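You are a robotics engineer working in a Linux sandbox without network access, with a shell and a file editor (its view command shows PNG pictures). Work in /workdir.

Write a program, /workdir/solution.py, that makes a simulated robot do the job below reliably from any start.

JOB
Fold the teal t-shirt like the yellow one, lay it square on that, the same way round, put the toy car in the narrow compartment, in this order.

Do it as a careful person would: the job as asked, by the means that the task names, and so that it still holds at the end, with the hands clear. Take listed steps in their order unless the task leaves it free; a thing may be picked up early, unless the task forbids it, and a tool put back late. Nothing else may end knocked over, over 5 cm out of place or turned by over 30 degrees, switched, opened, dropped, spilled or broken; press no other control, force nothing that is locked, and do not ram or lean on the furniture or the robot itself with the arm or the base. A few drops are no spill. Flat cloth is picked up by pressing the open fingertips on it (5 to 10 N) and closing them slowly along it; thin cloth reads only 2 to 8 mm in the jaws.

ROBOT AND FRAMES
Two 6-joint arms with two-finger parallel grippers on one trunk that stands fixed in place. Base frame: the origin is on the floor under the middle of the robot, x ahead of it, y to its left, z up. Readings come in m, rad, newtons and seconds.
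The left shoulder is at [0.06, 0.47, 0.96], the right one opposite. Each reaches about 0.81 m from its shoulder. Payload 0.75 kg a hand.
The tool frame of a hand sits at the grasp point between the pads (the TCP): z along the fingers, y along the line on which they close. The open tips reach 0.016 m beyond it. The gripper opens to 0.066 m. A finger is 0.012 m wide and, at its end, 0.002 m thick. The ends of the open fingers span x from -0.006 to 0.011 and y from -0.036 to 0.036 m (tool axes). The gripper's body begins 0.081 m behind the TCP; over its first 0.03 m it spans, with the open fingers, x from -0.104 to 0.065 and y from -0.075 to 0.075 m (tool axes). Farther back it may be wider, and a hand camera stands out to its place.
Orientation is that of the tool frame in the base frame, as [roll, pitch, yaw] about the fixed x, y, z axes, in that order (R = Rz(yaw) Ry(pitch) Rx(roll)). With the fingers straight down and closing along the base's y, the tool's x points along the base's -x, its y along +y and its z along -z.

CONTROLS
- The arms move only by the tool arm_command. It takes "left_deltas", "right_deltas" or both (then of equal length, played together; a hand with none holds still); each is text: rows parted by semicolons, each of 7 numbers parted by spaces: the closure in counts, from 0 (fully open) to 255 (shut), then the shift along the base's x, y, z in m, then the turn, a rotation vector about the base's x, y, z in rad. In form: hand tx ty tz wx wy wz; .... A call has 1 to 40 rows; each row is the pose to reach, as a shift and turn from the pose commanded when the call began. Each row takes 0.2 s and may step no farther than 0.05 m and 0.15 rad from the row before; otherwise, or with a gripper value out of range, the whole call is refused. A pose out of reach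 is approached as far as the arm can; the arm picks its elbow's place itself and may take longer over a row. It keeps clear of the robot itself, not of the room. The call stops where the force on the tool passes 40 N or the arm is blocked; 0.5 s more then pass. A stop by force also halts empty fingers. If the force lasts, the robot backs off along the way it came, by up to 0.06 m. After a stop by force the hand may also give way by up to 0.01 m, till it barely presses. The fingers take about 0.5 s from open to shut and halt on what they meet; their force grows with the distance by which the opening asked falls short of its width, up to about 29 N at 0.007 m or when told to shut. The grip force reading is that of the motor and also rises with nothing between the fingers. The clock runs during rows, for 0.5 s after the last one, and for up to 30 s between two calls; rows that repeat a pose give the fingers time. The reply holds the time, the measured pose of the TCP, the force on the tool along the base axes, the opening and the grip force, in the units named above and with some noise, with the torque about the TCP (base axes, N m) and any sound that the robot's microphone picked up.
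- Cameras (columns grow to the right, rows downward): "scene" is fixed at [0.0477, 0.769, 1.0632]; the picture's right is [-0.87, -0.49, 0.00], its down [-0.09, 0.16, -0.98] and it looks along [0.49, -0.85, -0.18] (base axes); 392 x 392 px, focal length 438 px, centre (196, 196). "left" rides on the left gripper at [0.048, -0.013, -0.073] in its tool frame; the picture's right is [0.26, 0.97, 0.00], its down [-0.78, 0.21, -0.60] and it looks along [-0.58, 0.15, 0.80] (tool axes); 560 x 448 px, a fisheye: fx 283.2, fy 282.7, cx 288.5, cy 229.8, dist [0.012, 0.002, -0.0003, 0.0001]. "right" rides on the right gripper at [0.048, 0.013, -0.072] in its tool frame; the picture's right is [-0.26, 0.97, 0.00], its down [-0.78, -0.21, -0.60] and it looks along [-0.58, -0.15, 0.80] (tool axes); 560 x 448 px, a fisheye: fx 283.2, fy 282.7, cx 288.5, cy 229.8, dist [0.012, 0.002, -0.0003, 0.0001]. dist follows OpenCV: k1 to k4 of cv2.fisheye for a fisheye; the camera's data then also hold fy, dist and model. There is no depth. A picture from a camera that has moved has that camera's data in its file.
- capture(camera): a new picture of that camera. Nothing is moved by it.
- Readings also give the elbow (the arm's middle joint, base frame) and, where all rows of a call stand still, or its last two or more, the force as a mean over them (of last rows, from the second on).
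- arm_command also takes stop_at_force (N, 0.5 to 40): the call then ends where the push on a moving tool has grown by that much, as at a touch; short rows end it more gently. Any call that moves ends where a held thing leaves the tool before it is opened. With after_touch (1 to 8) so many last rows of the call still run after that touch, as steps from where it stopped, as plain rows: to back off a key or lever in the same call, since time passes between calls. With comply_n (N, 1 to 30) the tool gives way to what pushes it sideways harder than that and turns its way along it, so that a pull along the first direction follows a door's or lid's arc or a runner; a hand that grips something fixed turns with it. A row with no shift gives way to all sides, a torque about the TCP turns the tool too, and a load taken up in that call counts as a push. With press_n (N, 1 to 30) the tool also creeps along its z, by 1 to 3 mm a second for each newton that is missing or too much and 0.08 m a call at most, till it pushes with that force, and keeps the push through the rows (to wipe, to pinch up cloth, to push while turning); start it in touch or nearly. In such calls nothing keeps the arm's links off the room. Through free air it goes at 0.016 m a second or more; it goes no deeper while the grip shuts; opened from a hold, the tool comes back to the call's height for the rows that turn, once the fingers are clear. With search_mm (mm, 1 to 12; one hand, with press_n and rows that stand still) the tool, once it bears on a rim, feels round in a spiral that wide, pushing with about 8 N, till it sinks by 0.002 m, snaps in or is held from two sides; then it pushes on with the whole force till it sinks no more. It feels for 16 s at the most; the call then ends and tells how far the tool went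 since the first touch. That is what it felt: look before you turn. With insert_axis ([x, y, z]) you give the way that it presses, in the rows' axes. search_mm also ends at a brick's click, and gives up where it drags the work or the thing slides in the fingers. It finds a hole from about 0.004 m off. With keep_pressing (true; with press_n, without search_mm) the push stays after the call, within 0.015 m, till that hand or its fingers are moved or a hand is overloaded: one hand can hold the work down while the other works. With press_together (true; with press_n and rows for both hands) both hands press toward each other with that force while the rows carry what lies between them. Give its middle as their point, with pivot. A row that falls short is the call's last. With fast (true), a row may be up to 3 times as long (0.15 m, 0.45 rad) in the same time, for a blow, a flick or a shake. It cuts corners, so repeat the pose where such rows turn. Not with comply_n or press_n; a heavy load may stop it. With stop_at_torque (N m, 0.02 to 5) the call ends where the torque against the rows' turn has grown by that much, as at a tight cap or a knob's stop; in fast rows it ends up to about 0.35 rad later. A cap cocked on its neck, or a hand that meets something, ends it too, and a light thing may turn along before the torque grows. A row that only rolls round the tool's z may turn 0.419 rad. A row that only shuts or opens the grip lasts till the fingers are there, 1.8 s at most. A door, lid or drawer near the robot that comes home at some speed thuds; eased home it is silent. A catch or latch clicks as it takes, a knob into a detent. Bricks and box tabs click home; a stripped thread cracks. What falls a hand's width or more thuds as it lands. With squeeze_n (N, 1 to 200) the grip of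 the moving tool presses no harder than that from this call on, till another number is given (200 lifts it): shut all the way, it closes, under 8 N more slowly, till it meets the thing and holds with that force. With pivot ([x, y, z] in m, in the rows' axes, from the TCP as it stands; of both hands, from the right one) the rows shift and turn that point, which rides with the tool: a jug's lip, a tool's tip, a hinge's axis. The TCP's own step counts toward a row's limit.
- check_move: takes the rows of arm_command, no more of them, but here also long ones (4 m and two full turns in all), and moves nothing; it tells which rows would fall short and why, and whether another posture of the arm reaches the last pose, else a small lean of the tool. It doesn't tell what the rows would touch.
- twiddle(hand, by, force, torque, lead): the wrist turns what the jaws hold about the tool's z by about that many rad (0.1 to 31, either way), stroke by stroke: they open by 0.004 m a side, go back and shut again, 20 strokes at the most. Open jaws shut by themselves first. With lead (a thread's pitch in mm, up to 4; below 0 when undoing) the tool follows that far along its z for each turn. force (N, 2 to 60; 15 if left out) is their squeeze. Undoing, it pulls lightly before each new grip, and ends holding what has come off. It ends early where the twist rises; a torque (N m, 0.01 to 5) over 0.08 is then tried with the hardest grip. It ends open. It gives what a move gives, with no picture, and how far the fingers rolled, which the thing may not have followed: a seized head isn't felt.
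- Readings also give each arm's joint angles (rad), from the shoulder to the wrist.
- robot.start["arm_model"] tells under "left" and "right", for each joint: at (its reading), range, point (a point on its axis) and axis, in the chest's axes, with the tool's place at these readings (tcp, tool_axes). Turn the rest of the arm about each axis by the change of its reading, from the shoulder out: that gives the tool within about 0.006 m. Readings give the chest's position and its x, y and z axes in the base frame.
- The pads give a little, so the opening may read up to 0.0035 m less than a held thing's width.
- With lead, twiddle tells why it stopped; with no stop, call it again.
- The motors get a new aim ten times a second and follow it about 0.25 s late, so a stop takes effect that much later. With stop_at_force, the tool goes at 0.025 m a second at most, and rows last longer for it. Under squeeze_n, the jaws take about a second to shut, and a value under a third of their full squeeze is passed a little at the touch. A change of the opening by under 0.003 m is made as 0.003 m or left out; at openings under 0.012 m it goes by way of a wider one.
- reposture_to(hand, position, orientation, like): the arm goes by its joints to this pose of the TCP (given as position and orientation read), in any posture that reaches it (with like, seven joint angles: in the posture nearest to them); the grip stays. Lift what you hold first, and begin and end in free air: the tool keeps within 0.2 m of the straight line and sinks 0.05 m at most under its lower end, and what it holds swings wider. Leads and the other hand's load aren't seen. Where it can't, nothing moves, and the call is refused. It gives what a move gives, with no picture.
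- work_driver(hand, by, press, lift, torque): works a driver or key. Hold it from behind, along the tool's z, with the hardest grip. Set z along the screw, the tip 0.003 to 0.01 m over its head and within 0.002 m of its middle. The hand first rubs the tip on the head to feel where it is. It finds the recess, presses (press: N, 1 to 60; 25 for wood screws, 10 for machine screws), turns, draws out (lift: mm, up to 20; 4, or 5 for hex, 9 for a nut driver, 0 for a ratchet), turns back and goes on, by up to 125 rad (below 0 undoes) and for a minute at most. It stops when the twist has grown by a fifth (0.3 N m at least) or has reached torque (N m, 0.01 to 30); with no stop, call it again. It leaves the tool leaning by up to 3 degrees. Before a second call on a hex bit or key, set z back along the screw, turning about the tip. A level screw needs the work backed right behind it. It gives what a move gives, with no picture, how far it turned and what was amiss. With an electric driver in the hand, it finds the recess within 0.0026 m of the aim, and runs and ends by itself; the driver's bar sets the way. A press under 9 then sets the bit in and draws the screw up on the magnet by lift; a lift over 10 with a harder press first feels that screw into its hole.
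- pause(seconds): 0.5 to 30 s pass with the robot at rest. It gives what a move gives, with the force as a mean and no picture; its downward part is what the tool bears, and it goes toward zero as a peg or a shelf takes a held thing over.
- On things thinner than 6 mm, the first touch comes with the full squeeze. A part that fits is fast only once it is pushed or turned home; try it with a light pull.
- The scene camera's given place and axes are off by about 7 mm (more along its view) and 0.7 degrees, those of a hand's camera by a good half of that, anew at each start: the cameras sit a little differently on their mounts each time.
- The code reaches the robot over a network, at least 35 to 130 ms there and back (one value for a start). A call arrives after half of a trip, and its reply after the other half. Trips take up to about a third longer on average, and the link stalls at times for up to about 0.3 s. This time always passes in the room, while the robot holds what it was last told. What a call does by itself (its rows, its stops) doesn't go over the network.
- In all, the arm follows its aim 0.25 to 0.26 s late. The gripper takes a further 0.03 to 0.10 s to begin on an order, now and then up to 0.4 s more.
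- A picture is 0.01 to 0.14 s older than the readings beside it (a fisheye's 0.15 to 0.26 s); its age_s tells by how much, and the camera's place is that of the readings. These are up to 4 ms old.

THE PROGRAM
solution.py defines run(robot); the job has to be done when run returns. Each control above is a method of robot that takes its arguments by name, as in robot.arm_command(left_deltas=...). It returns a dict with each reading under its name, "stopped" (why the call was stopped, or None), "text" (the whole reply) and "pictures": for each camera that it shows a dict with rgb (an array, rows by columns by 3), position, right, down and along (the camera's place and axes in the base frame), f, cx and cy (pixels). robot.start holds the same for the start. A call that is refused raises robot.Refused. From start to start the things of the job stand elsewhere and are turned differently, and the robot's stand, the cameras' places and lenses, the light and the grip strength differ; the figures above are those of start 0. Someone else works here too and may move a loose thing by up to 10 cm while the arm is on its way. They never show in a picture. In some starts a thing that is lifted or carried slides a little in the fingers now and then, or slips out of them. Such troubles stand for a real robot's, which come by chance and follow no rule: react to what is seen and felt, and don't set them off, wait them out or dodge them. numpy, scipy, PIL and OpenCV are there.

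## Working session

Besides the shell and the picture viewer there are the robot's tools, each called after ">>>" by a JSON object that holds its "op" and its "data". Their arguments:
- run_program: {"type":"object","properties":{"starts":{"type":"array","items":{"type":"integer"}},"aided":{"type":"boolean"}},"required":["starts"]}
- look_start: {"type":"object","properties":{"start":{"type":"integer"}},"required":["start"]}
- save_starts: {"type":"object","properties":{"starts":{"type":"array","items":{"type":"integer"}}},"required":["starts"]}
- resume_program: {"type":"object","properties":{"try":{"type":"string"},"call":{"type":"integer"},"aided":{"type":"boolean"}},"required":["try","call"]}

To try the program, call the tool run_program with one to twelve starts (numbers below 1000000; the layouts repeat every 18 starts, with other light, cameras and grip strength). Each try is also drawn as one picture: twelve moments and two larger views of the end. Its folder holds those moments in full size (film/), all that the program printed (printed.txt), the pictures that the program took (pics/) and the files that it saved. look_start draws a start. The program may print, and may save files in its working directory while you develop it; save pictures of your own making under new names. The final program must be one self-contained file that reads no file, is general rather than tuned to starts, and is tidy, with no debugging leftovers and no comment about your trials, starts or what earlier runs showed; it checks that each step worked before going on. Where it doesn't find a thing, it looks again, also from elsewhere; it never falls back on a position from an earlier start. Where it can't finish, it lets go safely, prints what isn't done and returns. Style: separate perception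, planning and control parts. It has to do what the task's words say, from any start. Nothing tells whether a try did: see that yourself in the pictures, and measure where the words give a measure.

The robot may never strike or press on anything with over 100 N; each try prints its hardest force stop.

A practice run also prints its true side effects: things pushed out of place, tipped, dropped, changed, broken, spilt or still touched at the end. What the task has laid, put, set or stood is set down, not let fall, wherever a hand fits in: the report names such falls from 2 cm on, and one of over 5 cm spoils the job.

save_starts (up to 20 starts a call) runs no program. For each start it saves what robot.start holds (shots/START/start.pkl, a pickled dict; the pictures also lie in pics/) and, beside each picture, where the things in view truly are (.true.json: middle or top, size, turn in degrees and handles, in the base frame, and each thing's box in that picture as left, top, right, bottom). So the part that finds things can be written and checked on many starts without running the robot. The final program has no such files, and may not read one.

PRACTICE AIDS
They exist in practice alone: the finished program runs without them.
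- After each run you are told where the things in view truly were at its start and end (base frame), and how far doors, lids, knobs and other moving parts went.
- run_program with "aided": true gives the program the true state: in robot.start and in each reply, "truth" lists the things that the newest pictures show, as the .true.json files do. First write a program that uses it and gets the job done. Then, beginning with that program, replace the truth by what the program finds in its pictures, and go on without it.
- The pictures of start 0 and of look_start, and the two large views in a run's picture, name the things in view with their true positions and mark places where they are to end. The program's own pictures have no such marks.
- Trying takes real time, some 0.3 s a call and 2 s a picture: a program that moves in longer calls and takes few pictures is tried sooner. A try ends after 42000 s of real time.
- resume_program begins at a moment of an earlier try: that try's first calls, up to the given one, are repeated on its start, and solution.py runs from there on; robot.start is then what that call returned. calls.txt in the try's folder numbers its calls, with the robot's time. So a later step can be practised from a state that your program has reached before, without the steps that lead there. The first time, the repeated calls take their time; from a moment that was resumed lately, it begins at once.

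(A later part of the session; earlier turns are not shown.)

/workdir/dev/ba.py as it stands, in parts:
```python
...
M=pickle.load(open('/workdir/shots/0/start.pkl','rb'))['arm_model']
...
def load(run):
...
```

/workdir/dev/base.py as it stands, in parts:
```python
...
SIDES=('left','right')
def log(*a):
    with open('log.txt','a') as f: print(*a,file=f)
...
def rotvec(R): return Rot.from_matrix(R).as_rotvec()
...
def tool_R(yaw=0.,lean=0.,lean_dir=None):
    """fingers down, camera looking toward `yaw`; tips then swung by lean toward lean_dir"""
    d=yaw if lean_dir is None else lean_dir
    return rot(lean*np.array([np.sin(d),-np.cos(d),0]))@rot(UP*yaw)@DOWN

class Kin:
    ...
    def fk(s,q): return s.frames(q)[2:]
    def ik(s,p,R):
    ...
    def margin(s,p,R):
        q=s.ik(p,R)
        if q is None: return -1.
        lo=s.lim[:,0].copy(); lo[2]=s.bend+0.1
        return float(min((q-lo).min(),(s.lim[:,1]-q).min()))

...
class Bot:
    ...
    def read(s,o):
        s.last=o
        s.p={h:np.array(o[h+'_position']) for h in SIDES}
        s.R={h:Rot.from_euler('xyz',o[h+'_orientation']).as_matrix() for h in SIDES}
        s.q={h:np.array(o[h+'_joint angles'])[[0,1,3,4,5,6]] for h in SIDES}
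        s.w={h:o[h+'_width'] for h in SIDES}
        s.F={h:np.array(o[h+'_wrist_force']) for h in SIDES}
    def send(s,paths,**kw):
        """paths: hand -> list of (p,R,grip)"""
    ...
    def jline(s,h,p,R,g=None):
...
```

```bash
cd /workdir; cat solution.py; cat dev/lines.py; cat dev/ba.py; cat dev/viz.py; cat dev/top.py; cat dev/show.py
```

```text
import sys; sys.path.insert(0,'/workdir/dev')
from base import *
def run(robot):
    b=Bot(robot); d=np.radians
    def az(h,p): S=b.kin[h].S; return np.arctan2(p[1]-S[1],p[0]-S[0])
    b.jmove('left',[0.45,0.35,0.95],tool_R(d(-20)))
    p=[0.606,0.002]; R=tool_R(az('right',p),d(43)); log(b.kin['right'].margin(np.array([*p,0.75])-0.016*R[:,2]*[1,1,0],R))
    b.pinch('right',p,R,0.035,depth=0.008,n=5)
    b.move('right',b.fit('right',[0.57,0.0,0.79],az('right',p)))
    o=b.shot('left'); c=np.array(o['truth'][0]['own_corners'][0])
    p=c[:2]+[-0.008,-0.01]; R=b.lean_for('left',p,az('left',p))
    b.pinch('left',p,R,0.035,n=5)
    L=lambda *p: b.fit('left',p,d(-20)); Rr=lambda *p: b.fit('right',p,d(35))
    b.both([L(0.55,0.235,0.95),L(0.45,0.26,1.2)],[Rr(0.53,0.015,0.95),Rr(0.45,0.04,1.2)])
    b.shot('scene',True)
    b.both([L(0.40,0.26,1.15),L(0.39,0.26,1.1),L(0.5,0.26,0.93),L(0.62,0.25,0.81),L(0.66,0.23,0.785)],[Rr(0.40,0.04,1.15),Rr(0.39,0.04,1.1),Rr(0.49,0.03,0.93),Rr(0.58,0.02,0.81),Rr(0.60,0.0,0.79)])
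    b.shot('scene')
    b.send({h:[(*b.cmd[h],100)]*1 for h in SIDES})
    b.both([L(0.66,0.24,0.88)],[Rr(0.59,0.0,0.88)])
    b.grip={h:0 for h in SIDES}
    b.both([([0.36,0.25,1.12],tool_R(0))],[([0.35,-0.25,1.05],tool_R(d(50)))])
    b.shot('left',True); b.shot('right')
    b.jmove('left',[0.45,0.16,1.1],tool_R(d(0),d(5),d(-30)))
    b.shot('left',True)
import sys; sys.path.insert(0,'/workdir/dev')
from viz import *
from scipy.optimize import least_squares
def edge_chains(cam):
    """straight 3D lines in the picture: list of (normal in camera frame, rays, pixels)"""
    g=cv2.GaussianBlur(cam.rgb.astype(np.float32),(0,0),1.2)
    l=np.log(g+12)
    gx=cv2.Sobel(l,cv2.CV_32F,1,0)/8; gy=cv2.Sobel(l,cv2.CV_32F,0,1)/8
    k=np.argmax(gx*gx+gy*gy,2)[...,None]; gx=np.take_along_axis(gx,k,2)[...,0]; gy=np.take_along_axis(gy,k,2)[...,0]
    mag=np.hypot(gx,gy)
    e=cv2.Canny((gx*10000).astype(np.int16),(gy*10000).astype(np.int16),70,130,L2gradient=True)>0
    dark=cv2.dilate((g.max(2)<62).astype(np.uint8),np.ones((9,9)))>0
    e&=~dark; e[:4]=e[-4:]=0; e[:,:4]=e[:,-4:]=0
    v,u=np.nonzero(e); n=np.stack([gx[v,u],gy[v,u]],1)/mag[v,u,None]; P=np.stack([u,v],1).astype(np.float32)
    s=lambda Q: cv2.remap(mag,Q[:,0:1].astype(np.float32),Q[:,1:2].astype(np.float32),cv2.INTER_LINEAR)[:,0]
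    a,b,c=s(P-n),mag[v,u],s(P+n); P=P+n*np.clip((a-c)/(2*(a-2*b+c)-1e-9),-0.7,0.7)[:,None]+0.5
    r=cam.local_rays(P); t=np.stack([-n[:,1],n[:,0]],1); N=np.cross(r,cam.local_rays(P+t)); N/=np.linalg.norm(N,axis=1,keepdims=True)
    free=np.ones(len(P),bool); out=[]
    for i in np.argsort(-b):
        if not free[i]: continue
        sel=free&(N@N[i]>0.985)&(np.abs(r@N[i])<0.004+0.06*np.linalg.norm(r-r[i],axis=1))&(r@r[i]>np.cos(0.08))
        free[i]=False
        if sel.sum()<12: continue
        for it in range(8):
            m=np.linalg.svd(r[sel],full_matrices=False)[2][2]; m*=np.sign(m@N[i])
            ok=(free|sel)&(N@m>0.97)&(np.abs(r@m)<0.003)
            ang=np.arctan2(r@np.cross(m,r[i]),r@r[i]); idx=np.nonzero(ok)[0]
            if len(idx)<12: break
            idx=idx[np.argsort(ang[idx])]; grp=np.r_[0,np.cumsum(np.diff(ang[idx])>0.04)]
            idx=idx[grp==grp[np.argmin(np.abs(ang[idx]))]]
            new=np.zeros(len(P),bool); new[idx]=True
            if new.sum()<12 or (new==sel).all(): break
            sel=new
        free&=~sel
        if sel.sum()>=30:
            o=np.argsort(ang[sel]); out.append((m,r[sel][o],P[sel][o]))
    return out
def manhattan(cam,L):
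    def res(w,sel):
        R=rot(w)@cam.R; return np.array([(R@L[i][0])[a]*wt for i,a,wt in sel])
    w=np.zeros(3)
    for tol in (0.12,0.06,0.03,0.02):
        R=rot(w)@cam.R; sel=[]
        for i,(m,r,P) in enumerate(L):
            e=np.abs(R@m); a=np.argmin(e); ln=np.linalg.norm(r[0]-r[-1])
            if e[a]<tol and np.sort(e)[1]>0.15: sel.append((i,a,min(ln,0.6)/0.3))
        if len(sel)<3: return None,None,[]
        o=least_squares(lambda x:np.r_[res(x,sel),x*0.02],w,loss='cauchy',f_scale=tol/6); w=o.x
    return w,np.sqrt(np.diag(np.linalg.inv(o.jac.T@o.jac)))*0.004,sel
if __name__=='__main__':
    L=pickle.load(open(sys.argv[1]+'/log.pkl','rb')); ims=[]
    for i,rec in enumerate(L):
        cam=Cam(rec['pic']); ls=edge_chains(cam); w,sd,sel=manhattan(cam,ls)
        im=bgr(cam.rgb)
        for m,r,P in ls: cv2.polylines(im,[P.round().astype(np.int32)],False,(0,255,255),1)
        for k,a,_ in sel: cv2.polylines(im,[ls[k][2].round().astype(np.int32)],False,[(0,0,255),(0,255,0),(255,0,0)][a],2)
        ims.append(im)
        if w is not None and sd.max()<0.02: print(i,rec['side'],rec['q'].round(1),'tool',np.degrees(rec['R'].T@w).round(1),'sd',np.degrees(sd).round(1),len(sel))
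    ids=[0,2,4,6,10,17,19,21]
    montage([ims[i] for i in ids],4,'/workdir/dev/t.png',0.8,ids)
import sys,os; sys.path.insert(0,'/workdir/dev')
from lines import *
import itertools
M=pickle.load(open('/workdir/shots/0/start.pkl','rb'))['arm_model']
KIN={h:Kin(M[h],np.array([0,0,0.96])) for h in SIDES}
def feats(cam):
    g=cv2.cvtColor(cam.rgb,cv2.COLOR_RGB2GRAY)
    m=cv2.erode((cv2.GaussianBlur(cam.rgb,(0,0),2).max(2)>75).astype(np.uint8),np.ones((11,11)))
    kp,de=cv2.SIFT_create(contrastThreshold=0.006,edgeThreshold=7).detectAndCompute(g,m)
    if de is None: return np.zeros((0,3)),np.zeros((0,128),np.float32),np.zeros((0,2))
    de=np.sqrt(de/de.sum(1,keepdims=True)); uv=np.array([k.pt for k in kp])+0.25
    return cam.local_rays(uv),de,uv
def load(run):
    f=run+'/ba.pkl'
    L=pickle.load(open(run+'/log.pkl','rb')); L=[r for r in L if r['side']!='scene']
    for r in L: r['cam']=Cam(r['pic'])
    if os.path.exists(f): X=pickle.load(open(f,'rb'))
    else:
        X=[(feats(r['cam']),edge_chains(r['cam'])) for r in L]; pickle.dump(X,open(f,'wb'))
    for r,x in zip(L,X): r['f'],r['l']=x
    return L
def torque(k,q):
    P,A,p,R=k.frames(q); pts=[(P[1]+P[2])/2,(P[2]+P[4])/2,P[4]+0.09*R[:,2]]; ms=[0.8,0.8,0.9]; first=[1,2,5]
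    return np.array([sum(m*np.cross(c-P[j],[0,0,-9.81])@A[j] for c,m,f in zip(pts,ms,first) if j<=f) for j in range(6)])
def prep(r):
    k=KIN[r['side']]; P,A,p,R=k.frames(r['q']); r['P']=P; r['A']=A; r['tau']=torque(k,r['q'])
def pose(r,x):
    dq=x[:6]+x[6:12]*r['tau']; R=np.eye(3); t=np.zeros(3)
    for P,A,a in zip(r['P'],r['A'],dq):
        m=rot(A*a); t=R@(P-m@P)+t; R=R@m
    c=r['cam']; return R@(c.p+c.R@x[15:18])+t, R@c.R@rot(x[12:15]), R@r['p']+t, R@r['R']
def matches(L):
    out=[]
    for i,j in itertools.combinations(range(len(L)),2):
        a,b=L[i],L[j]
        if len(a['f'][0])<5 or len(b['f'][0])<5 or np.linalg.norm(a['cam'].p-b['cam'].p)<0.04: continue
        S=a['f'][1]@b['f'][1].T; k=S.argmax(1); s=np.sort(S,1)[:,-2:]; d=np.sqrt(np.maximum(2-2*s,0))
        ok=(d[:,1]<0.78*d[:,0])&(S.argmax(0)[k]==np.arange(len(k)))
        ra,rb=a['f'][0][ok],b['f'][0][k[ok]]
        e=epi(a['cam'].p,ra@a['cam'].R.T,b['cam'].p,rb@b['cam'].R.T); ok=np.abs(e)<0.1
        if ok.sum()>=6: out.append((i,j,ra[ok],rb[ok]))
    return out
def epi(pa,da,pb,db):
    t=unit(pb-pa); na=np.cross(t,da); nb=np.cross(t,db)
    return (na*db).sum(1)/np.sqrt((na*na).sum(1)+(nb*nb).sum(1)+1e-9)
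SIG=np.r_[[0.02,0.02,0.02,0.05,0.05,0.08],[1e-4,0.003,0.003,0.02,0.02,1e-4],[0.007]*3,[0.004]*3]
def table_lines(L,X,T,tol):
    out=[]
    for i,r in enumerate(L):
        p,R=pose(r,X[r['side']])[:2]
        for m,ry,P in r['l']:
            d=ry@R.T
            if d[:,2].max()>-0.25: continue
            Q=p+d*((0.74-p[2])/d[:,2])[:,None]
            for ax in (0,1):
                if np.abs(Q[:,ax]-T[ax]).max()<tol and np.ptp(Q[:,1-ax])>0.12 and np.ptp(Q[:,ax])<0.12*np.ptp(Q[:,1-ax]):
                    s=r['cam'].rgb[P[:,1].astype(int),P[:,0].astype(int)].astype(float).mean(0)
                    if s[0]/s[1]<1.18: out.append((i,ax,ry[np.linspace(0,len(ry)-1,8).astype(int)],len(ry),Q[:,ax].mean()))
    best={}
    for o in out:
        if (o[0],o[1]) not in best or o[3]>best[o[0],o[1]][3]: best[o[0],o[1]]=o
    return list(best.values())
def solve(L,T0,use_pts=True,use_lines=True,SIG=SIG):
    for r in L: prep(r)
    Ms=matches(L) if use_pts else []
    x=np.r_[np.zeros(36),T0]
    for sc,tol in ((0.02,0.04),(0.006,0.02),(0.002,0.01)):
        X=dict(left=x[:18],right=x[18:36]); TL=table_lines(L,X,x[36:],tol) if use_lines else []
        def res(x,split=False):
            X=dict(left=x[:18],right=x[18:36]); C=[pose(r,X[r['side']]) for r in L]
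            e=np.concatenate([epi(C[i][0],a@C[i][1].T,C[j][0],b@C[j][1].T) for i,j,a,b in Ms]+[[]])
            l=[]
            for i,ax,ry,_,_ in TL:
                p,R=C[i][:2]; o=np.array([x[36],x[37],0.74]); n=unit(np.cross(o-p,np.eye(3)[1-ax])); l.append(ry@R.T@n)
            l=np.concatenate(l+[[]])
            if split: return e,l
            rob=lambda v: np.sign(v)*np.sqrt(np.log1p((v/sc)**2))
            return np.r_[rob(e)*0.5,rob(l),x[:18]/SIG,x[18:36]/SIG,(x[36:]-T0)/0.1]
        o=least_squares(res,x,x_scale=np.r_[SIG,SIG,0.01,0.01],max_nfev=15); x=o.x
    e,l=res(x,True); sd=np.sqrt(np.diag(np.linalg.inv(o.jac.T@o.jac)))
    print('pts',len(e),'med px',np.median(np.abs(e))*283 if len(e) else 0,'inl',(np.abs(e)<0.006).mean() if len(e) else 0,'lines',len(TL),'med px',np.median(np.abs(l))*283 if len(l) else 0,'table',x[36:])
    for h,a in (('left',0),('right',18)):
        print(h,'dq',np.degrees(x[a:a+6]).round(2),'+-',np.degrees(sd[a:a+6]).round(2),'sag',np.degrees(x[a+7:a+11]).round(2),'mount',np.degrees(x[a+12:a+15]).round(2),(x[a+15:a+18]*1000).round(1))
    return dict(left=x[:18],right=x[18:36]),x[36:],Ms,TL
if __name__=='__main__':
    for s,T in ((0,(0.32,0.45)),(5,(0.22,0.55)),(9,(0.27,0.40))):
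        L=load(f'/workdir/runs/004_start{s}'); X,T,Ms,TL=solve(L,np.array(T))
        pickle.dump((X,T),open(f'/workdir/runs/004_start{s}/cal.pkl','wb'))
        print(' tcp shifts',*[((pose(r,X[r['side']])[2]-r['p'])*1000).round(0) for r in L[8:15:2]+L[-4:]])
def calibrated(run,calrun):
    L=pickle.load(open(run+'/log.pkl','rb')); X,T=pickle.load(open(calrun+'/cal.pkl','rb'))
    for r in L:
        r['cam']=Cam(r['pic'])
        if r['side']!='scene':
            prep(r); r['cam'].p,r['cam'].R,r['tp'],r['tR']=pose(r,X[r['side']])
    return L
import sys; sys.path.insert(0,'/workdir/dev')
from base import *
from montage import montage
def grid(x0=0.2,x1=1.0,y0=-0.6,y1=0.6,res=0.002,z=0.74):
    xs=np.arange(x1,x0,-res); ys=np.arange(y1,y0,-res)
    X,Y=np.meshgrid(xs,ys,indexing='ij'); return np.dstack([X,Y,np.full_like(X,z)])
def ortho(cam,G):
    uv=cam.project(G).astype(np.float32)
    return cv2.remap(cam.rgb,uv[...,0],uv[...,1],cv2.INTER_LINEAR)
def gpix(G,p):
    res=G[0,0,0]-G[1,0,0]; p=np.asarray(p,float)
    return np.stack([(G[0,0,1]-p[...,1])/res,(G[0,0,0]-p[...,0])/res],-1)
def gridlines(im,G,step=0.1):
    for v in np.arange(-1,1.01,step):
        c,r=gpix(G,[v,v]).round().astype(int)
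        if 0<=r<im.shape[0]: im[r,::4]=(0,0,255); cv2.putText(im,f'{v:.1f}',(0,r),0,0.35,(0,0,255))
        if 0<=c<im.shape[1]: im[::4,c]=(0,0,255); cv2.putText(im,f'{v:.1f}',(c,10),0,0.35,(0,0,255))
    return im
def bgr(a): return np.ascontiguousarray(a[...,::-1])
import sys; sys.path.insert(0,'/workdir/dev')
from ba import *
import glob
run=sorted(glob.glob('/workdir/runs/*'))[-1] if sys.argv[1]=='-' else sys.argv[1]
L=calibrated(run,'/workdir/runs/004_start'+run.split('start')[-1]); ims=[]
G=grid(*(eval(sys.argv[3]) if len(sys.argv)>3 else (0.3,0.78,-0.15,0.48,0.001,0.748)))
ids=eval(sys.argv[2])
for i in ids:
    r=L[i]; im=gridlines(bgr(ortho(r['cam'],G)),G)
    for t in r['truth'] or []:
      if t['name'].startswith('teal'):
        for k,c in enumerate(t['own_corners']+[t['neck']]):
            u=gpix(G,c).astype(int); cv2.circle(im,tuple(u),2,(0,0,255),-1); cv2.putText(im,str(k),tuple(u+5),0,0.4,(0,0,255),1)
    ims.append(im)
montage(ims,3,'/workdir/dev/t.png',1,list(ids))
import sys; sys.path.insert(0,'/workdir/dev')
from viz import *
import glob
run=sorted(glob.glob('/workdir/runs/*'))[-1] if sys.argv[1]=='-' else sys.argv[1]
L=pickle.load(open(run+'/log.pkl','rb'))
ids=eval(sys.argv[2]) if len(sys.argv)>2 and sys.argv[2]!='all' else range(len(L))
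montage([bgr(L[i]['pic']['rgb']) for i in ids],int(sys.argv[3]) if len(sys.argv)>3 else 4,'/workdir/dev/t.png',float(sys.argv[4]) if len(sys.argv)>4 else 0.8,list(ids))
```

View /workdir/start0/pics/000_scene.png

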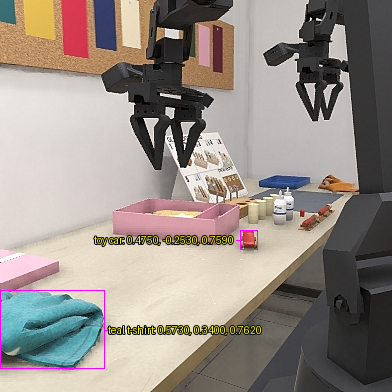

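View /workdir/start0/pics/000_left.png

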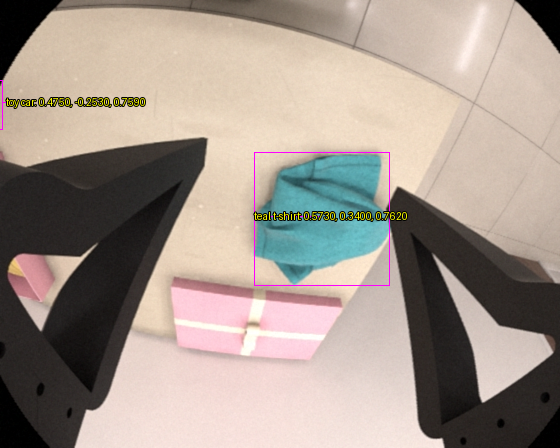

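View /workdir/start0/pics/000_right.png

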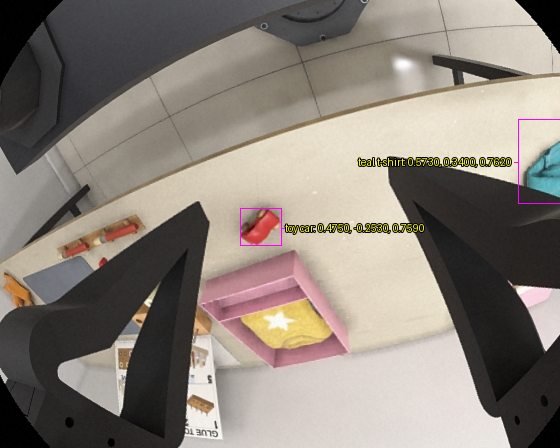

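```bash
cd /workdir; ls shots/0 shots/0/pics runs/010_start0 runs/010_start0/*/ | head -100; cat shots/0/pics/*left*.true.json; cat shots/0/pics/*right*.true.json; cat shots/0/pics/*scene*.true.json
```

```text
runs/010_start0:
calls.txt
film
film.png
log.pkl
log.txt
pics
printed.txt
solution.py

runs/010_start0/film/:
00_80s.png
01_80s.png
02_85s.png
03_85s.png
04_85s.png
05_85s.png
06_91s.png
07_91s.png
08_91s.png
09_91s.png
10_95s.png
11_95s.png

runs/010_start0/pics/:
076_left.json
076_left.png
084_left.json
084_left.png
085_right.json
085_right.png
088_left.json
088_left.png

shots/0:
pics
start.pkl

shots/0/pics:
000_left.json
000_left.png
000_left.true.json
000_right.json
000_right.png
000_right.true.json
000_scene.json
000_scene.png
000_scene.true.json
{"time_s": 0.0, "things": [{"name": "teal t-shirt", "centre": [0.573, 0.34, 0.762], "corners": [[0.453, 0.385, 0.742], [0.508, 0.263, 0.747], [0.656, 0.263, 0.753], [0.649, 0.397, 0.744]], "top_z": 0.8, "own_corners": [[0.488, 0.322, 0.742], [0.578, 0.256, 0.741], [0.635, 0.278, 0.741], [0.464, 0.392, 0.741]], "lies_open": 0.26, "neck": [0.634, 0.346, 0.742], "box": [254, 152, 389, 285]}, {"name": "toy car", "centre": [0.475, -0.253, 0.759], "size": [0.074, 0.041, 0.038], "yaw": 115.0, "tilt": 0, "foot_top_z": [0.74, 0.778], "box": [-29, 80, 2, 129]}]}{"time_s": 0.0, "things": [{"name": "teal t-shirt", "centre": [0.573, 0.34, 0.762], "corners": [[0.453, 0.385, 0.742], [0.508, 0.263, 0.747], [0.656, 0.263, 0.753], [0.649, 0.397, 0.744]], "top_z": 0.8, "own_corners": [[0.488, 0.322, 0.742], [0.578, 0.256, 0.741], [0.635, 0.278, 0.741], [0.464, 0.392, 0.741]], "lies_open": 0.26, "neck": [0.634, 0.346, 0.742], "box": [518, 119, 591, 203]}, {"name": "toy car", "centre": [0.475, -0.253, 0.759], "size": [0.074, 0.041, 0.038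], "yaw": 115.0, "tilt": 0, "foot_top_z": [0.74, 0.778], "box": [240, 208, 281, 245]}]}{"time_s": 0.0, "things": [{"name": "teal t-shirt", "centre": [0.573, 0.34, 0.762], "corners": [[0.453, 0.385, 0.742], [0.508, 0.263, 0.747], [0.656, 0.263, 0.753], [0.649, 0.397, 0.744]], "top_z": 0.8, "own_corners": [[0.488, 0.322, 0.742], [0.578, 0.256, 0.741], [0.635, 0.278, 0.741], [0.464, 0.392, 0.741]], "lies_open": 0.26, "neck": [0.634, 0.346, 0.742], "box": [0, 290, 104, 368]}, {"name": "toy car", "centre": [0.475, -0.253, 0.759], "size": [0.074, 0.041, 0.038], "yaw": 115.0, "tilt": 0, "foot_top_z": [0.74, 0.778], "box": [240, 230, 257, 249]}]}
```

View /workdir/runs/010_start0/film.png

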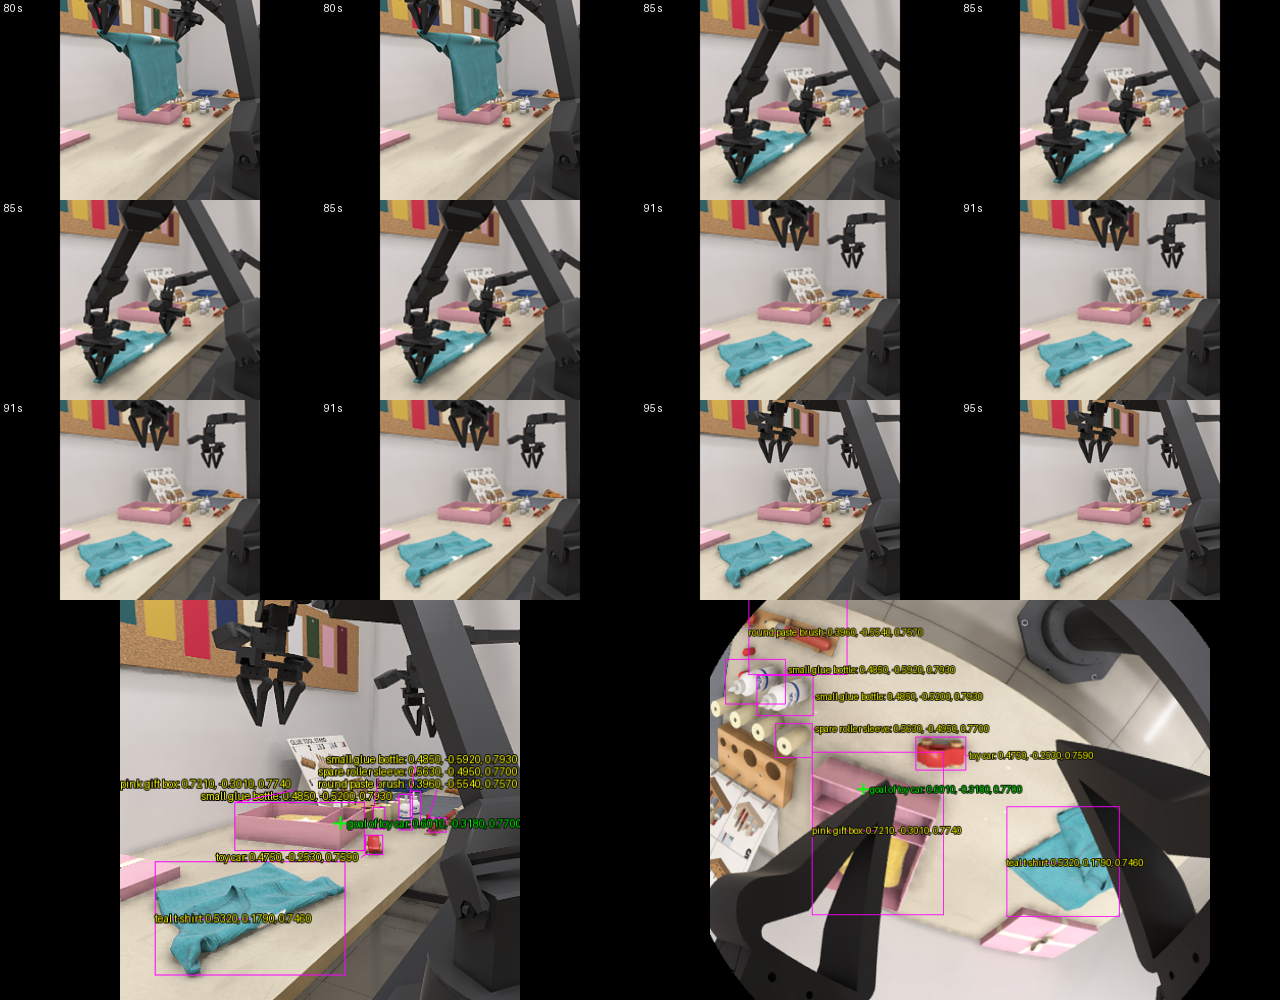

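```bash
cd /workdir; for r in 005 006 007 008 009 010; do echo "=== $r"; cat runs/${r}_start0/solution.py; done; cat runs/010_start0/calls.txt | cut -c1-150 | tail -50
```

```text
=== 005
import sys; sys.path.insert(0,'/workdir/dev')
from base import *
def run(robot):
    b=Bot(robot); d=np.radians
    t=b.truth(); c=np.array(t['own_corners'][3]); m=np.array(t['centre'])
    u=unit((m-c)*[1,1,0])
    p=c+u*0.025
    b.jmove('right',[0.35,-0.15,0.95],tool_R(d(80),d(25)))
    R=tool_R(np.arctan2(u[1],u[0]))
    b.pinch('left',p,R,0.035,shots=True)
    b.shot('left'); b.shot('right')
    b.move('left',([0.48,0.33,0.95],),step=0.03)
    b.shot('right'); b.shot('scene')
    b.move('left',([0.45,0.3,1.15],),([0.45,0.3,1.27],tool_R(d(-25),d(50))),step=0.03)
    b.shot('right',True); b.shot('scene'); b.shot('left')
    b.jmove('right',[0.35,-0.15,0.98],tool_R(d(80),d(70)))
    b.shot('right',True)
=== 006
import sys; sys.path.insert(0,'/workdir/dev')
from base import *
def run(robot):
    b=Bot(robot); d=np.radians
    log(list(robot.start.keys()))
    b.jmove('right',[0.3,-0.25,1.05],tool_R(d(30)))
    b.move('left',([0.47,0.03,1.2],tool_R(d(-45),d(55))),step=0.03)
    b.move('left',([0.47,0.03,1.15],),([0.46,0.2,0.95],tool_R(d(-60),d(10),d(-30))),([0.46,0.38,0.79],tool_R(d(-90))),step=0.03)
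    b.shot('scene')
    b.jmove('right',[0.42,0.0,0.98],tool_R(d(60),d(15)))
    b.shot('right',True)
    b.jmove('right',[0.42,0.0,0.88],tool_R(d(60),d(15)))
    b.shot('right',True)
    b.shot('left')
=== 007
import sys; sys.path.insert(0,'/workdir/dev')
from base import *
def both(b,L,R,step=0.03,**kw):
    P={}
    for h,way in (('left',L),('right',R)): P[h]=[]
    cur={h:b.cmd[h] for h in SIDES}
    for wl,wr in zip(L,R):
        n=max(len(b.line(h,[w],step,start=cur[h])) for h,w in (('left',wl),('right',wr)))
        for h,w in (('left',wl),('right',wr)):
            p0,R0=cur[h]; p=np.array(w[0],float); R1=w[1] if len(w)>1 else R0; dd=rotvec(R1@R0.T)
            P[h]+=[(p0+(p-p0)*i/n,rot(dd*i/n)@R0,b.grip[h]) for i in range(1,n+1)]; cur[h]=(p,R1)
            log('margin',h,round(b.kin[h].margin(p,R1),2))
    return b.send(P,**kw)
def run(robot):
    b=Bot(robot); d=np.radians
    c=np.array([0.455,-0.015,0.74]); u=unit([0,1,0]); p=c+u*0.02
    R=b.lean_for('right',p,d(90))
    b.pinch('right',p,R,0.035,shots=True)
    az=d(45)
    both(b,[([0.5,0.36,1.05],tool_R(d(-90),d(20),d(-30)))],[([0.5,-0.02,1.05],tool_R(d(90),d(35),az))])
    b.shot('scene')
    both(b,[([0.58,0.33,1.03],),([0.58,0.33,0.97],),([0.37,0.33,0.8],tool_R(d(-90)))],[([0.58,-0.05,1.03],tool_R(d(90),d(40),az)),([0.58,-0.05,0.97],),([0.37,-0.05,0.8],tool_R(d(90),d(10),az))])
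    b.shot('scene')
    b.move('right',(None,None,120)); b.move('right',([0.37,-0.08,0.88],None,0))
    b.jmove('right',[0.5,0.02,1.0],tool_R(d(45),d(25)))
    b.shot('right',True)
=== 008
import sys; sys.path.insert(0,'/workdir/dev')
from base import *
def run(robot):
    b=Bot(robot); d=np.radians
    b.jmove('right',*b.fit('right',[0.48,0.0,0.95],d(45)))
    b.shot('right')
    t=b.log[-1]['truth'][0]; c=np.array(t['own_corners'][2]); n=np.array(t['neck'])
    u=unit((n-c)*[1,1,0]); p=c+u*0.02+np.array([-0.012,0,0])
    R=b.lean_for('right',p,np.arctan2(u[1],u[0]))
    b.pinch('right',p,R,0.035,shots=True)
    L=lambda *p: b.fit('left',p,d(-90)); Rr=lambda *p: b.fit('right',p,d(90))
    b.both([L(0.45,0.36,0.9),L(0.45,0.34,1.15)],[Rr(0.48,-0.03,0.9),Rr(0.45,-0.08,1.15)])
    b.shot('scene',True); b.shot('left')
=== 009
import sys; sys.path.insert(0,'/workdir/dev')
from base import *
def run(robot):
    b=Bot(robot); d=np.radians
    L=lambda *p: b.fit('left',p,d(-90)); Rr=lambda *p: b.fit('right',p,d(90))
    b.both([L(0.66,0.37,1.06),L(0.67,0.37,0.985),L(0.58,0.37,0.87),L(0.47,0.37,0.775)],[Rr(0.66,-0.04,1.05),Rr(0.67,-0.04,0.97),Rr(0.58,-0.04,0.86),Rr(0.47,-0.04,0.775)])
    b.send({h:[(*b.cmd[h],100)]*1 for h in SIDES})
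    b.grip={h:0 for h in SIDES}
    b.both([L(0.47,0.38,0.9),([0.38,0.3,1.1],tool_R(0))],[Rr(0.47,-0.05,0.9),([0.38,-0.2,1.05],tool_R(d(50)))])
    b.shot('left',True); b.shot('right')
    b.jmove('left',[0.48,0.2,1.08],tool_R(d(0),d(10),d(-30)))
    b.shot('left',True)
=== 010
import sys; sys.path.insert(0,'/workdir/dev')
from base import *
def run(robot):
    b=Bot(robot); d=np.radians
    L=lambda *p: b.fit('left',p,d(-90)); Rr=lambda *p: b.fit('right',p,d(90))
    b.both([L(0.65,0.35,1.06),L(0.66,0.35,0.985),L(0.57,0.35,0.87),L(0.47,0.355,0.775)],[Rr(0.65,-0.01,1.05),Rr(0.66,-0.01,0.97),Rr(0.57,-0.01,0.86),Rr(0.47,-0.02,0.775)])
    b.send({h:[(*b.cmd[h],100)]*1 for h in SIDES})
    b.both([L(0.47,0.38,0.9)],[Rr(0.47,-0.05,0.9)])
    b.grip={h:0 for h in SIDES}
    b.both([([0.36,0.25,1.12],tool_R(0))],[([0.35,-0.25,1.05],tool_R(d(50)))])
    b.shot('left',True); b.shot('right')
    b.jmove('left',[0.48,0.16,1.08],tool_R(d(0),d(10),d(-30)))
    b.shot('left',True)
19 24.8 s arm_command
20 25.8 s pause
21 25.9 s capture
22 30.4 s arm_command
23 33.0 s arm_command
24 37.5 s arm_command
25 37.6 s capture
26 39.5 s arm_command
27 40.6 s pause
28 40.6 s capture
29 41.8 s arm_command
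30 42.8 s pause
31 42.8 s capture
32 42.9 s capture
33 44.2 s arm_command
34 45.6 s arm_command
35 46.7 s arm_command
36 46.8 s capture
37 51.1 s arm_command
38 51.2 s capture
39 52.3 s arm_command
40 54.8 s arm_command
41 54.8 s capture
42 58.5 s arm_command
43 58.6 s capture
44 59.5 s arm_command
45 60.7 s arm_command
46 62.4 s arm_command
47 62.5 s capture
48 64.6 s arm_command
49 65.8 s arm_command
50 66.9 s arm_command
51 66.9 s capture
52 74.1 s arm_command
53 74.1 s capture
54 75.3 s arm_command
55 78.8 s arm_command
56 79.9 s pause
57 79.9 s capture
58 80.0 s capture
59 85.0 s arm_command
60 86.0 s arm_command
61 87.5 s arm_command
62 91.0 s arm_command
63 92.0 s pause
64 92.0 s capture
65 92.1 s capture
66 93.5 s arm_command
67 94.5 s pause
68 94.5 s capture
```

```bash
cd /workdir; python3 - <<'E'
import json,glob
for s in range(18):
    seen={}
    for f in glob.glob(f'shots/{s}/pics/*.true.json'):
        for t in json.load(open(f))['things']: seen[t['name']]=t
    if s in (1,5):
        for k,v in seen.items(): print(s,v)
E
cat runs/010_start0/printed.txt | tail -30; cat runs/009_start0/log.txt runs/010_start0/log.txt runs/007_start0/log.txt | cut -c1-220
```

```text
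1 {'name': 'teal t-shirt', 'centre': [0.519, 0.275, 0.762], 'corners': [[0.405, 0.331, 0.742], [0.446, 0.205, 0.747], [0.594, 0.19, 0.753], [0.6, 0.324, 0.744]], 'top_z': 0.799, 'own_corners': [[0.433, 0.266, 0.742], [0.516, 0.191, 0.741], [0.574, 0.207, 0.741], [0.415, 0.337, 0.741]], 'lies_open': 0.26, 'neck': [0.58, 0.275, 0.742], 'box': [296, 208, 427, 325]}
1 {'name': 'toy car', 'centre': [0.458, -0.415, 0.759], 'size': [0.074, 0.041, 0.038], 'yaw': 60.0, 'tilt': 0, 'foot_top_z': [0.74, 0.778], 'box': [-18, 111, 20, 164]}
1 {'name': 'narrow compartment', 'top': [0.62, -0.337, 0.77], 'size': [0.21, 0.062], 'yaw': -63.0}
1 {'name': 'small glue bottle', 'centre': [0.485, -0.52, 0.793], 'size': [0.038, 0.038, 0.107], 'yaw': -90.0, 'tilt': 0, 'foot_top_z': [0.74, 0.847], 'box': [-34, 132, -13, 161]}
1 {'name': 'pink gift box', 'centre': [0.728, -0.281, 0.774], 'size': [0.216, 0.312, 0.068], 'yaw': -63.0, 'tilt': 0, 'foot_top_z': [0.74, 0.808], 'box': [2, 189, 137, 345]}
1 {'name': 'spare roller sleeve', 'centre': [0.563, -0.495, 0.77], 'size': [0.032, 0.032, 0.06], 'yaw': 90.0, 'tilt': 0, 'foot_top_z': [0.74, 0.8], 'box': [-34, 171, -4, 200]}
5 {'name': 'teal t-shirt', 'centre': [0.473, 0.407, 0.762], 'corners': [[0.349, 0.435, 0.742], [0.419, 0.322, 0.747], [0.565, 0.341, 0.753], [0.541, 0.473, 0.744]], 'top_z': 0.8, 'own_corners': [[0.391, 0.378, 0.742], [0.49, 0.324, 0.741], [0.543, 0.353, 0.741], [0.358, 0.444, 0.741]], 'lies_open': 0.25, 'neck': [0.533, 0.42, 0.742], 'box': [257, 124, 387, 263]}
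5 {'name': 'toy car', 'centre': [0.296, -0.196, 0.759], 'size': [0.074, 0.041, 0.038], 'yaw': -85.0, 'tilt': 0, 'foot_top_z': [0.74, 0.778], 'box': [-17, 43, 10, 83]}
5 {'name': 'narrow compartment', 'top': [0.411, -0.063, 0.77], 'size': [0.21, 0.062], 'yaw': -106.0}
5 {'name': 'pink gift box', 'centre': [0.529, -0.096, 0.774], 'size': [0.216, 0.312, 0.068], 'yaw': -106.0, 'tilt': 0, 'foot_top_z': [0.74, 0.808], 'box': [-38, 53, 111, 282]}
5 {'name': 'folded yellow t-shirt', 'centre': [0.56, -0.104, 0.774], 'size': [0.18, 0.199, 0.02], 'yaw': -106.0, 'tilt': 0, 'foot_top_z': [0.764, 0.785], 'box': [-2, 144, 54, 186]}
5 {'name': 'folded white t-shirt', 'centre': [0.558, -0.105, 0.754], 'size': [0.18, 0.199, 0.02], 'yaw': -106.0, 'tilt': 0, 'foot_top_z': [0.741, 0.766]}
5 {'name': 'spare roller sleeve', 'centre': [0.463, -0.395, 0.77], 'size': [0.032, 0.032, 0.06], 'yaw': 90.0, 'tilt': 0, 'foot_top_z': [0.74, 0.8]}
5 {'name': 'small glue bottle', 'centre': [0.385, -0.42, 0.793], 'size': [0.038, 0.038, 0.107], 'yaw': -90.0, 'tilt': 0, 'foot_top_z': [0.74, 0.847]}
  t=85.4 (44s) left p=[0.4811 0.3781 0.7773] e=[11.1  8.1  2.3] eR=[0.9 1.5 0.7] w=0.0 gf=22.6 F=[ 3.6 -0.7  1. ] stopped in row 22 (left hand): the held thing left the tool; the commanded pose is now the measured one st
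  t=85.4 (44s) right p=[ 0.4916 -0.0509  0.7936] e=[ 21.6 -10.9  18.6] eR=[ 1.9 -3.7 -1. ] w=0.0019 gf=12.7 F=[-14.1 -13.8   0. ] stopped in row 22 (left hand): the held thing left the tool; the commanded pose is now the
  t=86.3 (5s) left p=[0.4812 0.3781 0.7773] e=[0.1 0.  0. ] eR=[0. 0. 0.] w=0.0401 gf=0.1 F=[ 4.8 -1.8  0.4] 
  t=86.3 (5s) right p=[ 0.4917 -0.0508  0.7936] e=[0.1 0.1 0. ] eR=[0. 0. 0.] w=0.0399 gf=0.0 F=[1.6 1.3 0.4] 
  t=90.7 (4s) left p=[0.3884 0.2991 1.0914] e=[ 8.4 -0.9 -8.6] eR=[ 2.2  1.9 -0.4] w=0.0659 gf=0.1 F=[-0.5 -0.1 -7.3] 
  t=90.7 (4s) right p=[ 0.3873 -0.1921  1.0483] e=[ 7.3  7.9 -1.7] eR=[-1.   0.   0.5] w=0.0659 gf=0.0 F=[12.9 10.4  4.5] 
  shot 0 left truth [[0.631, 0.195, 0.744], [0.714, -0.052, 0.743], [0.577, -0.108, 0.742], [0.538, 0.173, 0.759]] [0.57, 0.077, 0.746] 0.52 0.792
  shot 1 right truth [[0.631, 0.195, 0.744], [0.714, -0.052, 0.743], [0.577, -0.108, 0.742], [0.538, 0.173, 0.759]] [0.57, 0.077, 0.746] 0.52 0.792
  t=93.2 (1s) left p=[0.4826 0.2019 1.0795] e=[ 2.6  1.9 -0.5] eR=[1.8 1.3 0.4] w=0.0659 gf=0.0 F=[-16.4  10.2  -9.1] 
  shot 2 left truth [[0.631, 0.195, 0.744], [0.714, -0.052, 0.743], [0.577, -0.108, 0.742], [0.538, 0.173, 0.759]] [0.57, 0.077, 0.746] 0.52 0.792
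  t=85.0 (52s) left p=[0.4657 0.3592 0.7663] e=[-4.3  4.2 -8.7] eR=[0.4 1.2 0.6] w=0.004 gf=4.4 F=[13.8 -6.5 -5.6] 
  t=85.0 (52s) right p=[ 0.4712 -0.0276  0.7799] e=[ 1.2 -7.6  4.9] eR=[ 0.2 -0.8 -0.3] w=0.0019 gf=12.4 F=[-11.3  -9.8   2.3] 
  t=86.0 (9s) left p=[0.4661 0.3603 0.7664] e=[-3.9  5.3 -8.6] eR=[0.7 1.  0.4] w=0.0399 gf=0.1 F=[10.1 -3.7 -6.3] 
  t=86.0 (9s) right p=[ 0.4719 -0.0307  0.7773] e=[  1.9 -10.7   2.3] eR=[-0.2 -0.4 -0.7] w=0.0399 gf=0.1 F=[3.  4.7 2.7] 
  t=87.5 (7s) left p=[0.4658 0.3869 0.8859] e=[ -4.2   6.9 -14.1] eR=[0.9 1.7 0.9] w=0.0399 gf=0.2 F=[-2.1  0.3 -7.9] 
  t=87.5 (7s) right p=[ 0.47   -0.0617  0.8771] e=[  0.  -11.7 -22.9] eR=[-2.2  1.  -0.5] w=0.0399 gf=0.2 F=[-1.4 -1.  -5.9] 
  t=91.0 (3s) left p=[0.3647 0.2562 1.1132] e=[ 4.7  6.2 -6.8] eR=[2.  1.8 0.6] w=0.0659 gf=0.1 F=[-5.2  3.8 -9.8] 
  t=91.0 (3s) right p=[ 0.3578 -0.2561  1.047 ] e=[ 7.8 -6.1 -3. ] eR=[-1.8  0.6 -0.5] w=0.0659 gf=0.0 F=[10.4  7.8  1.5] 
  shot 0 left truth [[0.685, 0.238, 0.742], [0.63, -0.017, 0.748], [0.482, -0.001, 0.75], [0.457, 0.389, 0.741]] [0.578, 0.21, 0.751] 0.63 0.771
  shot 1 right truth [[0.685, 0.238, 0.742], [0.63, -0.017, 0.748], [0.482, -0.001, 0.75], [0.457, 0.389, 0.741]] [0.578, 0.21, 0.751] 0.63 0.771
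  t=93.5 (1s) left p=[0.4797 0.1677 1.0784] e=[-0.3  7.7 -1.6] eR=[1.4 1.4 1. ] w=0.0659 gf=0.1 F=[-17.9  14.4 -11.2] 
  shot 2 left truth [[0.685, 0.238, 0.742], [0.63, -0.017, 0.748], [0.482, -0.001, 0.75], [0.457, 0.389, 0.741]] [0.578, 0.21, 0.751] 0.63 0.771
  t=44.2 (12s) right p=[0.449  0.0015 0.8217] e=[-3.8 -0.8 -3.9] eR=[-0.1  0.6 -0.2] w=0.035 gf=0.0 F=[-15.6 -17.4   0.3] 
  t=45.6 (12s) right p=[0.4503 0.0034 0.7653] e=[-2.5  1.1 -0.3] eR=[-0.   0.4 -0.1] w=0.035 gf=0.1 F=[1.2 2.  4. ] 
  t=46.7 (12s) right p=[0.4555 0.0077 0.7635] e=[ 0.2  6.4 19.9] eR=[ 1.4 -0.7 -0. ] w=0.0352 gf=0.3 F=[-12.3 -10.8  18.8] 
  shot 0 right truth [[0.469, 0.157, 0.741], [0.459, -0.009, 0.741], [0.483, 0.043, 0.741], [0.454, 0.409, 0.79]] [0.47, 0.198, 0.742] 0.41 0.799
  t=51.1 (36s) right p=[0.4584 0.0096 0.762 ] e=[ 3.1  8.3 20. ] eR=[ 2.1 -1.1  0.5] w=0.0023 gf=29.2 F=[-5.4 -4.6 16.7] 
  shot 1 right truth [[0.469, 0.158, 0.741], [0.462, -0.004, 0.74], [0.483, 0.043, 0.741], [0.454, 0.409, 0.79]] [0.47, 0.198, 0.742] 0.4 0.799
  t=52.3 (11s) right p=[ 0.4504 -0.0007  0.7627] e=[ -4.9  -2.  -22.9] eR=[-0.8  1.5  0.2] w=0.0021 gf=28.8 F=[11.4 14.7 -4.6] 
margin left 1.01
margin right 0.55
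  t=54.8 (19s) left p=[0.4991 0.3601 1.0286] e=[ -0.9   0.1 -21.4] eR=[ 0.9  2.6 -0.3] w=0.004 gf=4.4 F=[ 5.8 -0.5 -2.8] 
  t=54.8 (19s) right p=[ 0.5014 -0.0159  1.0169] e=[  1.4   4.1 -33.1] eR=[-1.9  2.4  0.3] w=0.0019 gf=28.4 F=[ 0.2  0.9 -7.3] 
  shot 2 scene truth [[0.476, 0.138, 0.807], [0.504, -0.009, 0.974], [0.486, 0.075, 0.741], [0.503, 0.385, 1.012]] [0.521, 0.282, 0.819] 0.22 1.023
margin left 0.82
margin right 0.43
margin left 0.8
margin right 0.51
margin left 0.92
margin right 0.55
  t=58.5 (29s) left p=[0.3693 0.3322 0.7973] e=[-0.7  2.2 -2.7] eR=[ 0.5  0.5 -0.1] w=0.004 gf=3.9 F=[ 6.5 -2.1  0.8] 
  t=58.5 (29s) right p=[ 0.3733 -0.0491  0.8026] e=[3.3 0.9 2.6] eR=[ 0.6 -0.2  0.2] w=0.0017 gf=29.3 F=[1.3 0.8 3. ] 
  shot 3 scene truth [[0.522, 0.105, 0.743], [0.39, -0.05, 0.756], [0.571, 0.04, 0.741], [0.371, 0.36, 0.785]] [0.552, 0.253, 0.742] 0.58 0.793
  t=59.5 (6s) right p=[ 0.3717 -0.0494  0.8007] e=[1.7 0.6 0.7] eR=[0.3 0.  0.1] w=0.0348 gf=0.1 F=[-0.4 -0.7  2.4] 
  t=60.7 (6s) right p=[ 0.369  -0.0791  0.8613] e=[ -1.    0.9 -18.7] eR=[-1.4  1.3  0.1] w=0.0657 gf=0.0 F=[ 9.  12.5 -3.1] 
```

```bash
cd /workdir; python3 - <<'E'
import sys; sys.path.insert(0,'dev')
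from ba import *
for s in (0,5,9):
    L=pickle.load(open(f'runs/004_start{s}/log.pkl','rb')); M=pickle.load(open(f'shots/{s}/start.pkl','rb'))['arm_model']
    st=pickle.load(open(f'shots/{s}/start.pkl','rb')); print(st['chest position'])
    for h in SIDES:
        k=Kin(M[h],np.array([0,0,0.96])); e=[np.r_[(k.fk(r['q'])[0]-r['p'])*1000,np.degrees(rotvec(k.fk(r['q'])[1]@r['R'].T)),np.degrees(k.ik(r['p'],r['R'])-r['q'])] for r in L if r['side']==h]
        print(s,h,np.mean(e,0).round(2),np.std(e,0).round(2))
    X,T=pickle.load(open(f'runs/004_start{s}/cal.pkl','rb')); print(T); 
    for h in SIDES: print(h,np.degrees(X[h][:15]).round(2),(X[h][15:]*1000).round(1))
print(M['left'])
E
```

```text
[-0.0001, 0.0, 0.9602]
0 left [ 0.04  0.04 -0.12  0.01  0.   -0.02  0.01 -0.04  0.03 -0.02 -0.03  0.08] [0.28 0.24 0.26 0.05 0.06 0.06 0.04 0.05 0.07 0.06 0.06 0.07]
0 right [-0.05 -0.03  0.01  0.    0.01  0.03  0.01 -0.01  0.02 -0.03 -0.04  0.08] [0.24 0.33 0.32 0.06 0.04 0.05 0.03 0.04 0.06 0.04 0.05 0.04]
[0.3314 0.4698]
left [ 0.86  0.56 -0.13 -2.44  0.67  1.69  0.   -0.01  0.04 -0.64 -0.49 -0.   -0.28 -0.23 -0.14] [-3.5  4.9  4.4]
right [-0.09  1.24 -0.28  0.09  0.93  4.55 -0.   -0.02 -0.04  0.35 -0.79  0.   -0.19 -0.16 -0.05] [-2.3 -0.6  0.7]
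[-0.0, 0.0, 0.9598]
5 left [-0.1  -0.01 -0.02 -0.01 -0.01  0.01 -0.    0.    0.01 -0.03 -0.03  0.05] [0.23 0.38 0.41 0.06 0.06 0.06 0.05 0.06 0.1  0.06 0.07 0.07]
5 right [ 0.05 -0.05 -0.04  0.03 -0.    0.02  0.02  0.01 -0.01 -0.04  0.    0.08] [0.22 0.23 0.32 0.04 0.07 0.05 0.03 0.03 0.07 0.07 0.07 0.05]
[0.2348 0.5695]
left [ 0.81 -1.03  0.33 -2.38 -1.19 -1.81 -0.    0.05  0.2  -0.35  0.21 -0.   -0.11 -0.52 -0.35] [-2.2  1.8  1.9]
right [-0.16  1.42 -0.01  0.1   0.43 -4.07 -0.   -0.05 -0.18  0.57 -0.7   0.   -0.08  0.03 -0.03] [ 2.5 -1.   4.4]
[-0.0001, 0.0002, 0.9601]
9 left [ 0.04 -0.05  0.05 -0.01  0.01  0.02  0.01 -0.01  0.02 -0.03 -0.04  0.05] [0.32 0.29 0.4  0.05 0.08 0.07 0.04 0.06 0.11 0.06 0.08 0.06]
9 right [ 0.    0.04 -0.09 -0.02 -0.02  0.02 -0.02  0.01 -0.04  0.01  0.    0.06] [0.24 0.32 0.22 0.06 0.07 0.07 0.03 0.06 0.08 0.05 0.08 0.06]
[0.2868 0.418 ]
left [-0.43 -0.29  0.95  1.53 -1.57  1.31 -0.    0.02 -0.07 -0.17 -0.28 -0.   -0.28 -0.04 -0.06] [5.1 4.4 1.1]
right [-0.2   0.21  0.28  1.18 -1.92 -1.38  0.    0.03  0.11  0.5  -0.33 -0.    0.29 -0.12 -0.11] [-0.6  4.2 -1.1]
{'at': [1.04458, 0.19967, 0.0, 1.25262, 0.00227, 1.70501, 1.04353], 'range': [[-3.05433, 3.05433], [-1.81514, 1.22173], [0.0, 0.0], [0.03491, 3.10669], [-3.05433, 3.05433], [-1.8326, 2.19911], [-3.05433, 3.05433]], 'point': [[0.06, 0.47, -0.0481], [0.06, 0.47, 0.0], [0.06, 0.47, 0.0], [0.1192, 0.3681, 0.2822], [0.219, 0.1964, 0.3059], [0.2688, 0.1105, 0.3177], [0.2678, 0.1118, 0.213]], 'axis': [[0.0, 0.0, -1.0], [0.8647, 0.5023, 0.0], [0.0, 0.0, 0.0], [0.8647, 0.5023, 0.0], [-0.4988, 0.8586, -0.1182], [0.8648, 0.5021, -0.0023], [0.0099, -0.0124, 0.9999]], 'slides': [False, False, False, False, False, False, False], 'tcp': [0.2669, 0.113, 0.118], 'tool_axes': [[-1.0, 0.0005, 0.0091], [0.0006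, 0.9999, 0.0124], [-0.0091, 0.0124, -0.9999]]}
```

```bash
cd /workdir; cat > solution.py <<'E'
import sys; sys.path.insert(0,'/workdir/dev')
from base import *
def run(robot):
    b=Bot(robot); d=np.radians; rng=np.random.default_rng(1); data=[]
    for h,y in (('left',0.3),('right',-0.3)):
        p=np.array([0.4,y,1.0]); R=tool_R(0)
        o=robot.reposture_to(hand=h,position=p.tolist(),orientation=Rot.from_matrix(R).as_euler('xyz').tolist()); b.read(o); b.cmd[h]=(p,R); log(o['text'])
    def rec():
        for h in SIDES: data.append((h,b.kin[h].ik(*b.cmd[h]),b.kin[h].ik(b.p[h],b.R[h]),b.F[h],b.last['time_s']))
    rec()
    for i in range(26):
        T={}
        for h,sg in (('left',1),('right',-1)):
            while True:
                p=np.array([rng.uniform(0.3,0.7),sg*rng.uniform(0.2,0.5),rng.uniform(0.93,1.05)]); S=b.kin[h].S
                R=tool_R(rng.uniform(-1.5,1.5),rng.uniform(0,0.8),np.arctan2(p[1]-S[1],p[0]-S[0])+rng.uniform(-0.8,0.8))
                if b.kin[h].margin(p,R)>0.15: break
            T[h]=b.jline(h,p,R)
        b.send(T); rec()
        if i%3==0: b.read(robot.pause(seconds=0.5)); rec()
        for k in range(3):
            T={}
            for h in SIDES:
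                q=b.kin[h].ik(*b.cmd[h])+rng.normal(0,0.018,6); T[h]=[(*b.kin[h].fk(q),0)]
            try: b.send(T); rec()
            except robot.Refused as e: log('ref',e)
    pickle.dump(data,open('fric.pkl','wb'))
E
```

```text
(no output)
```

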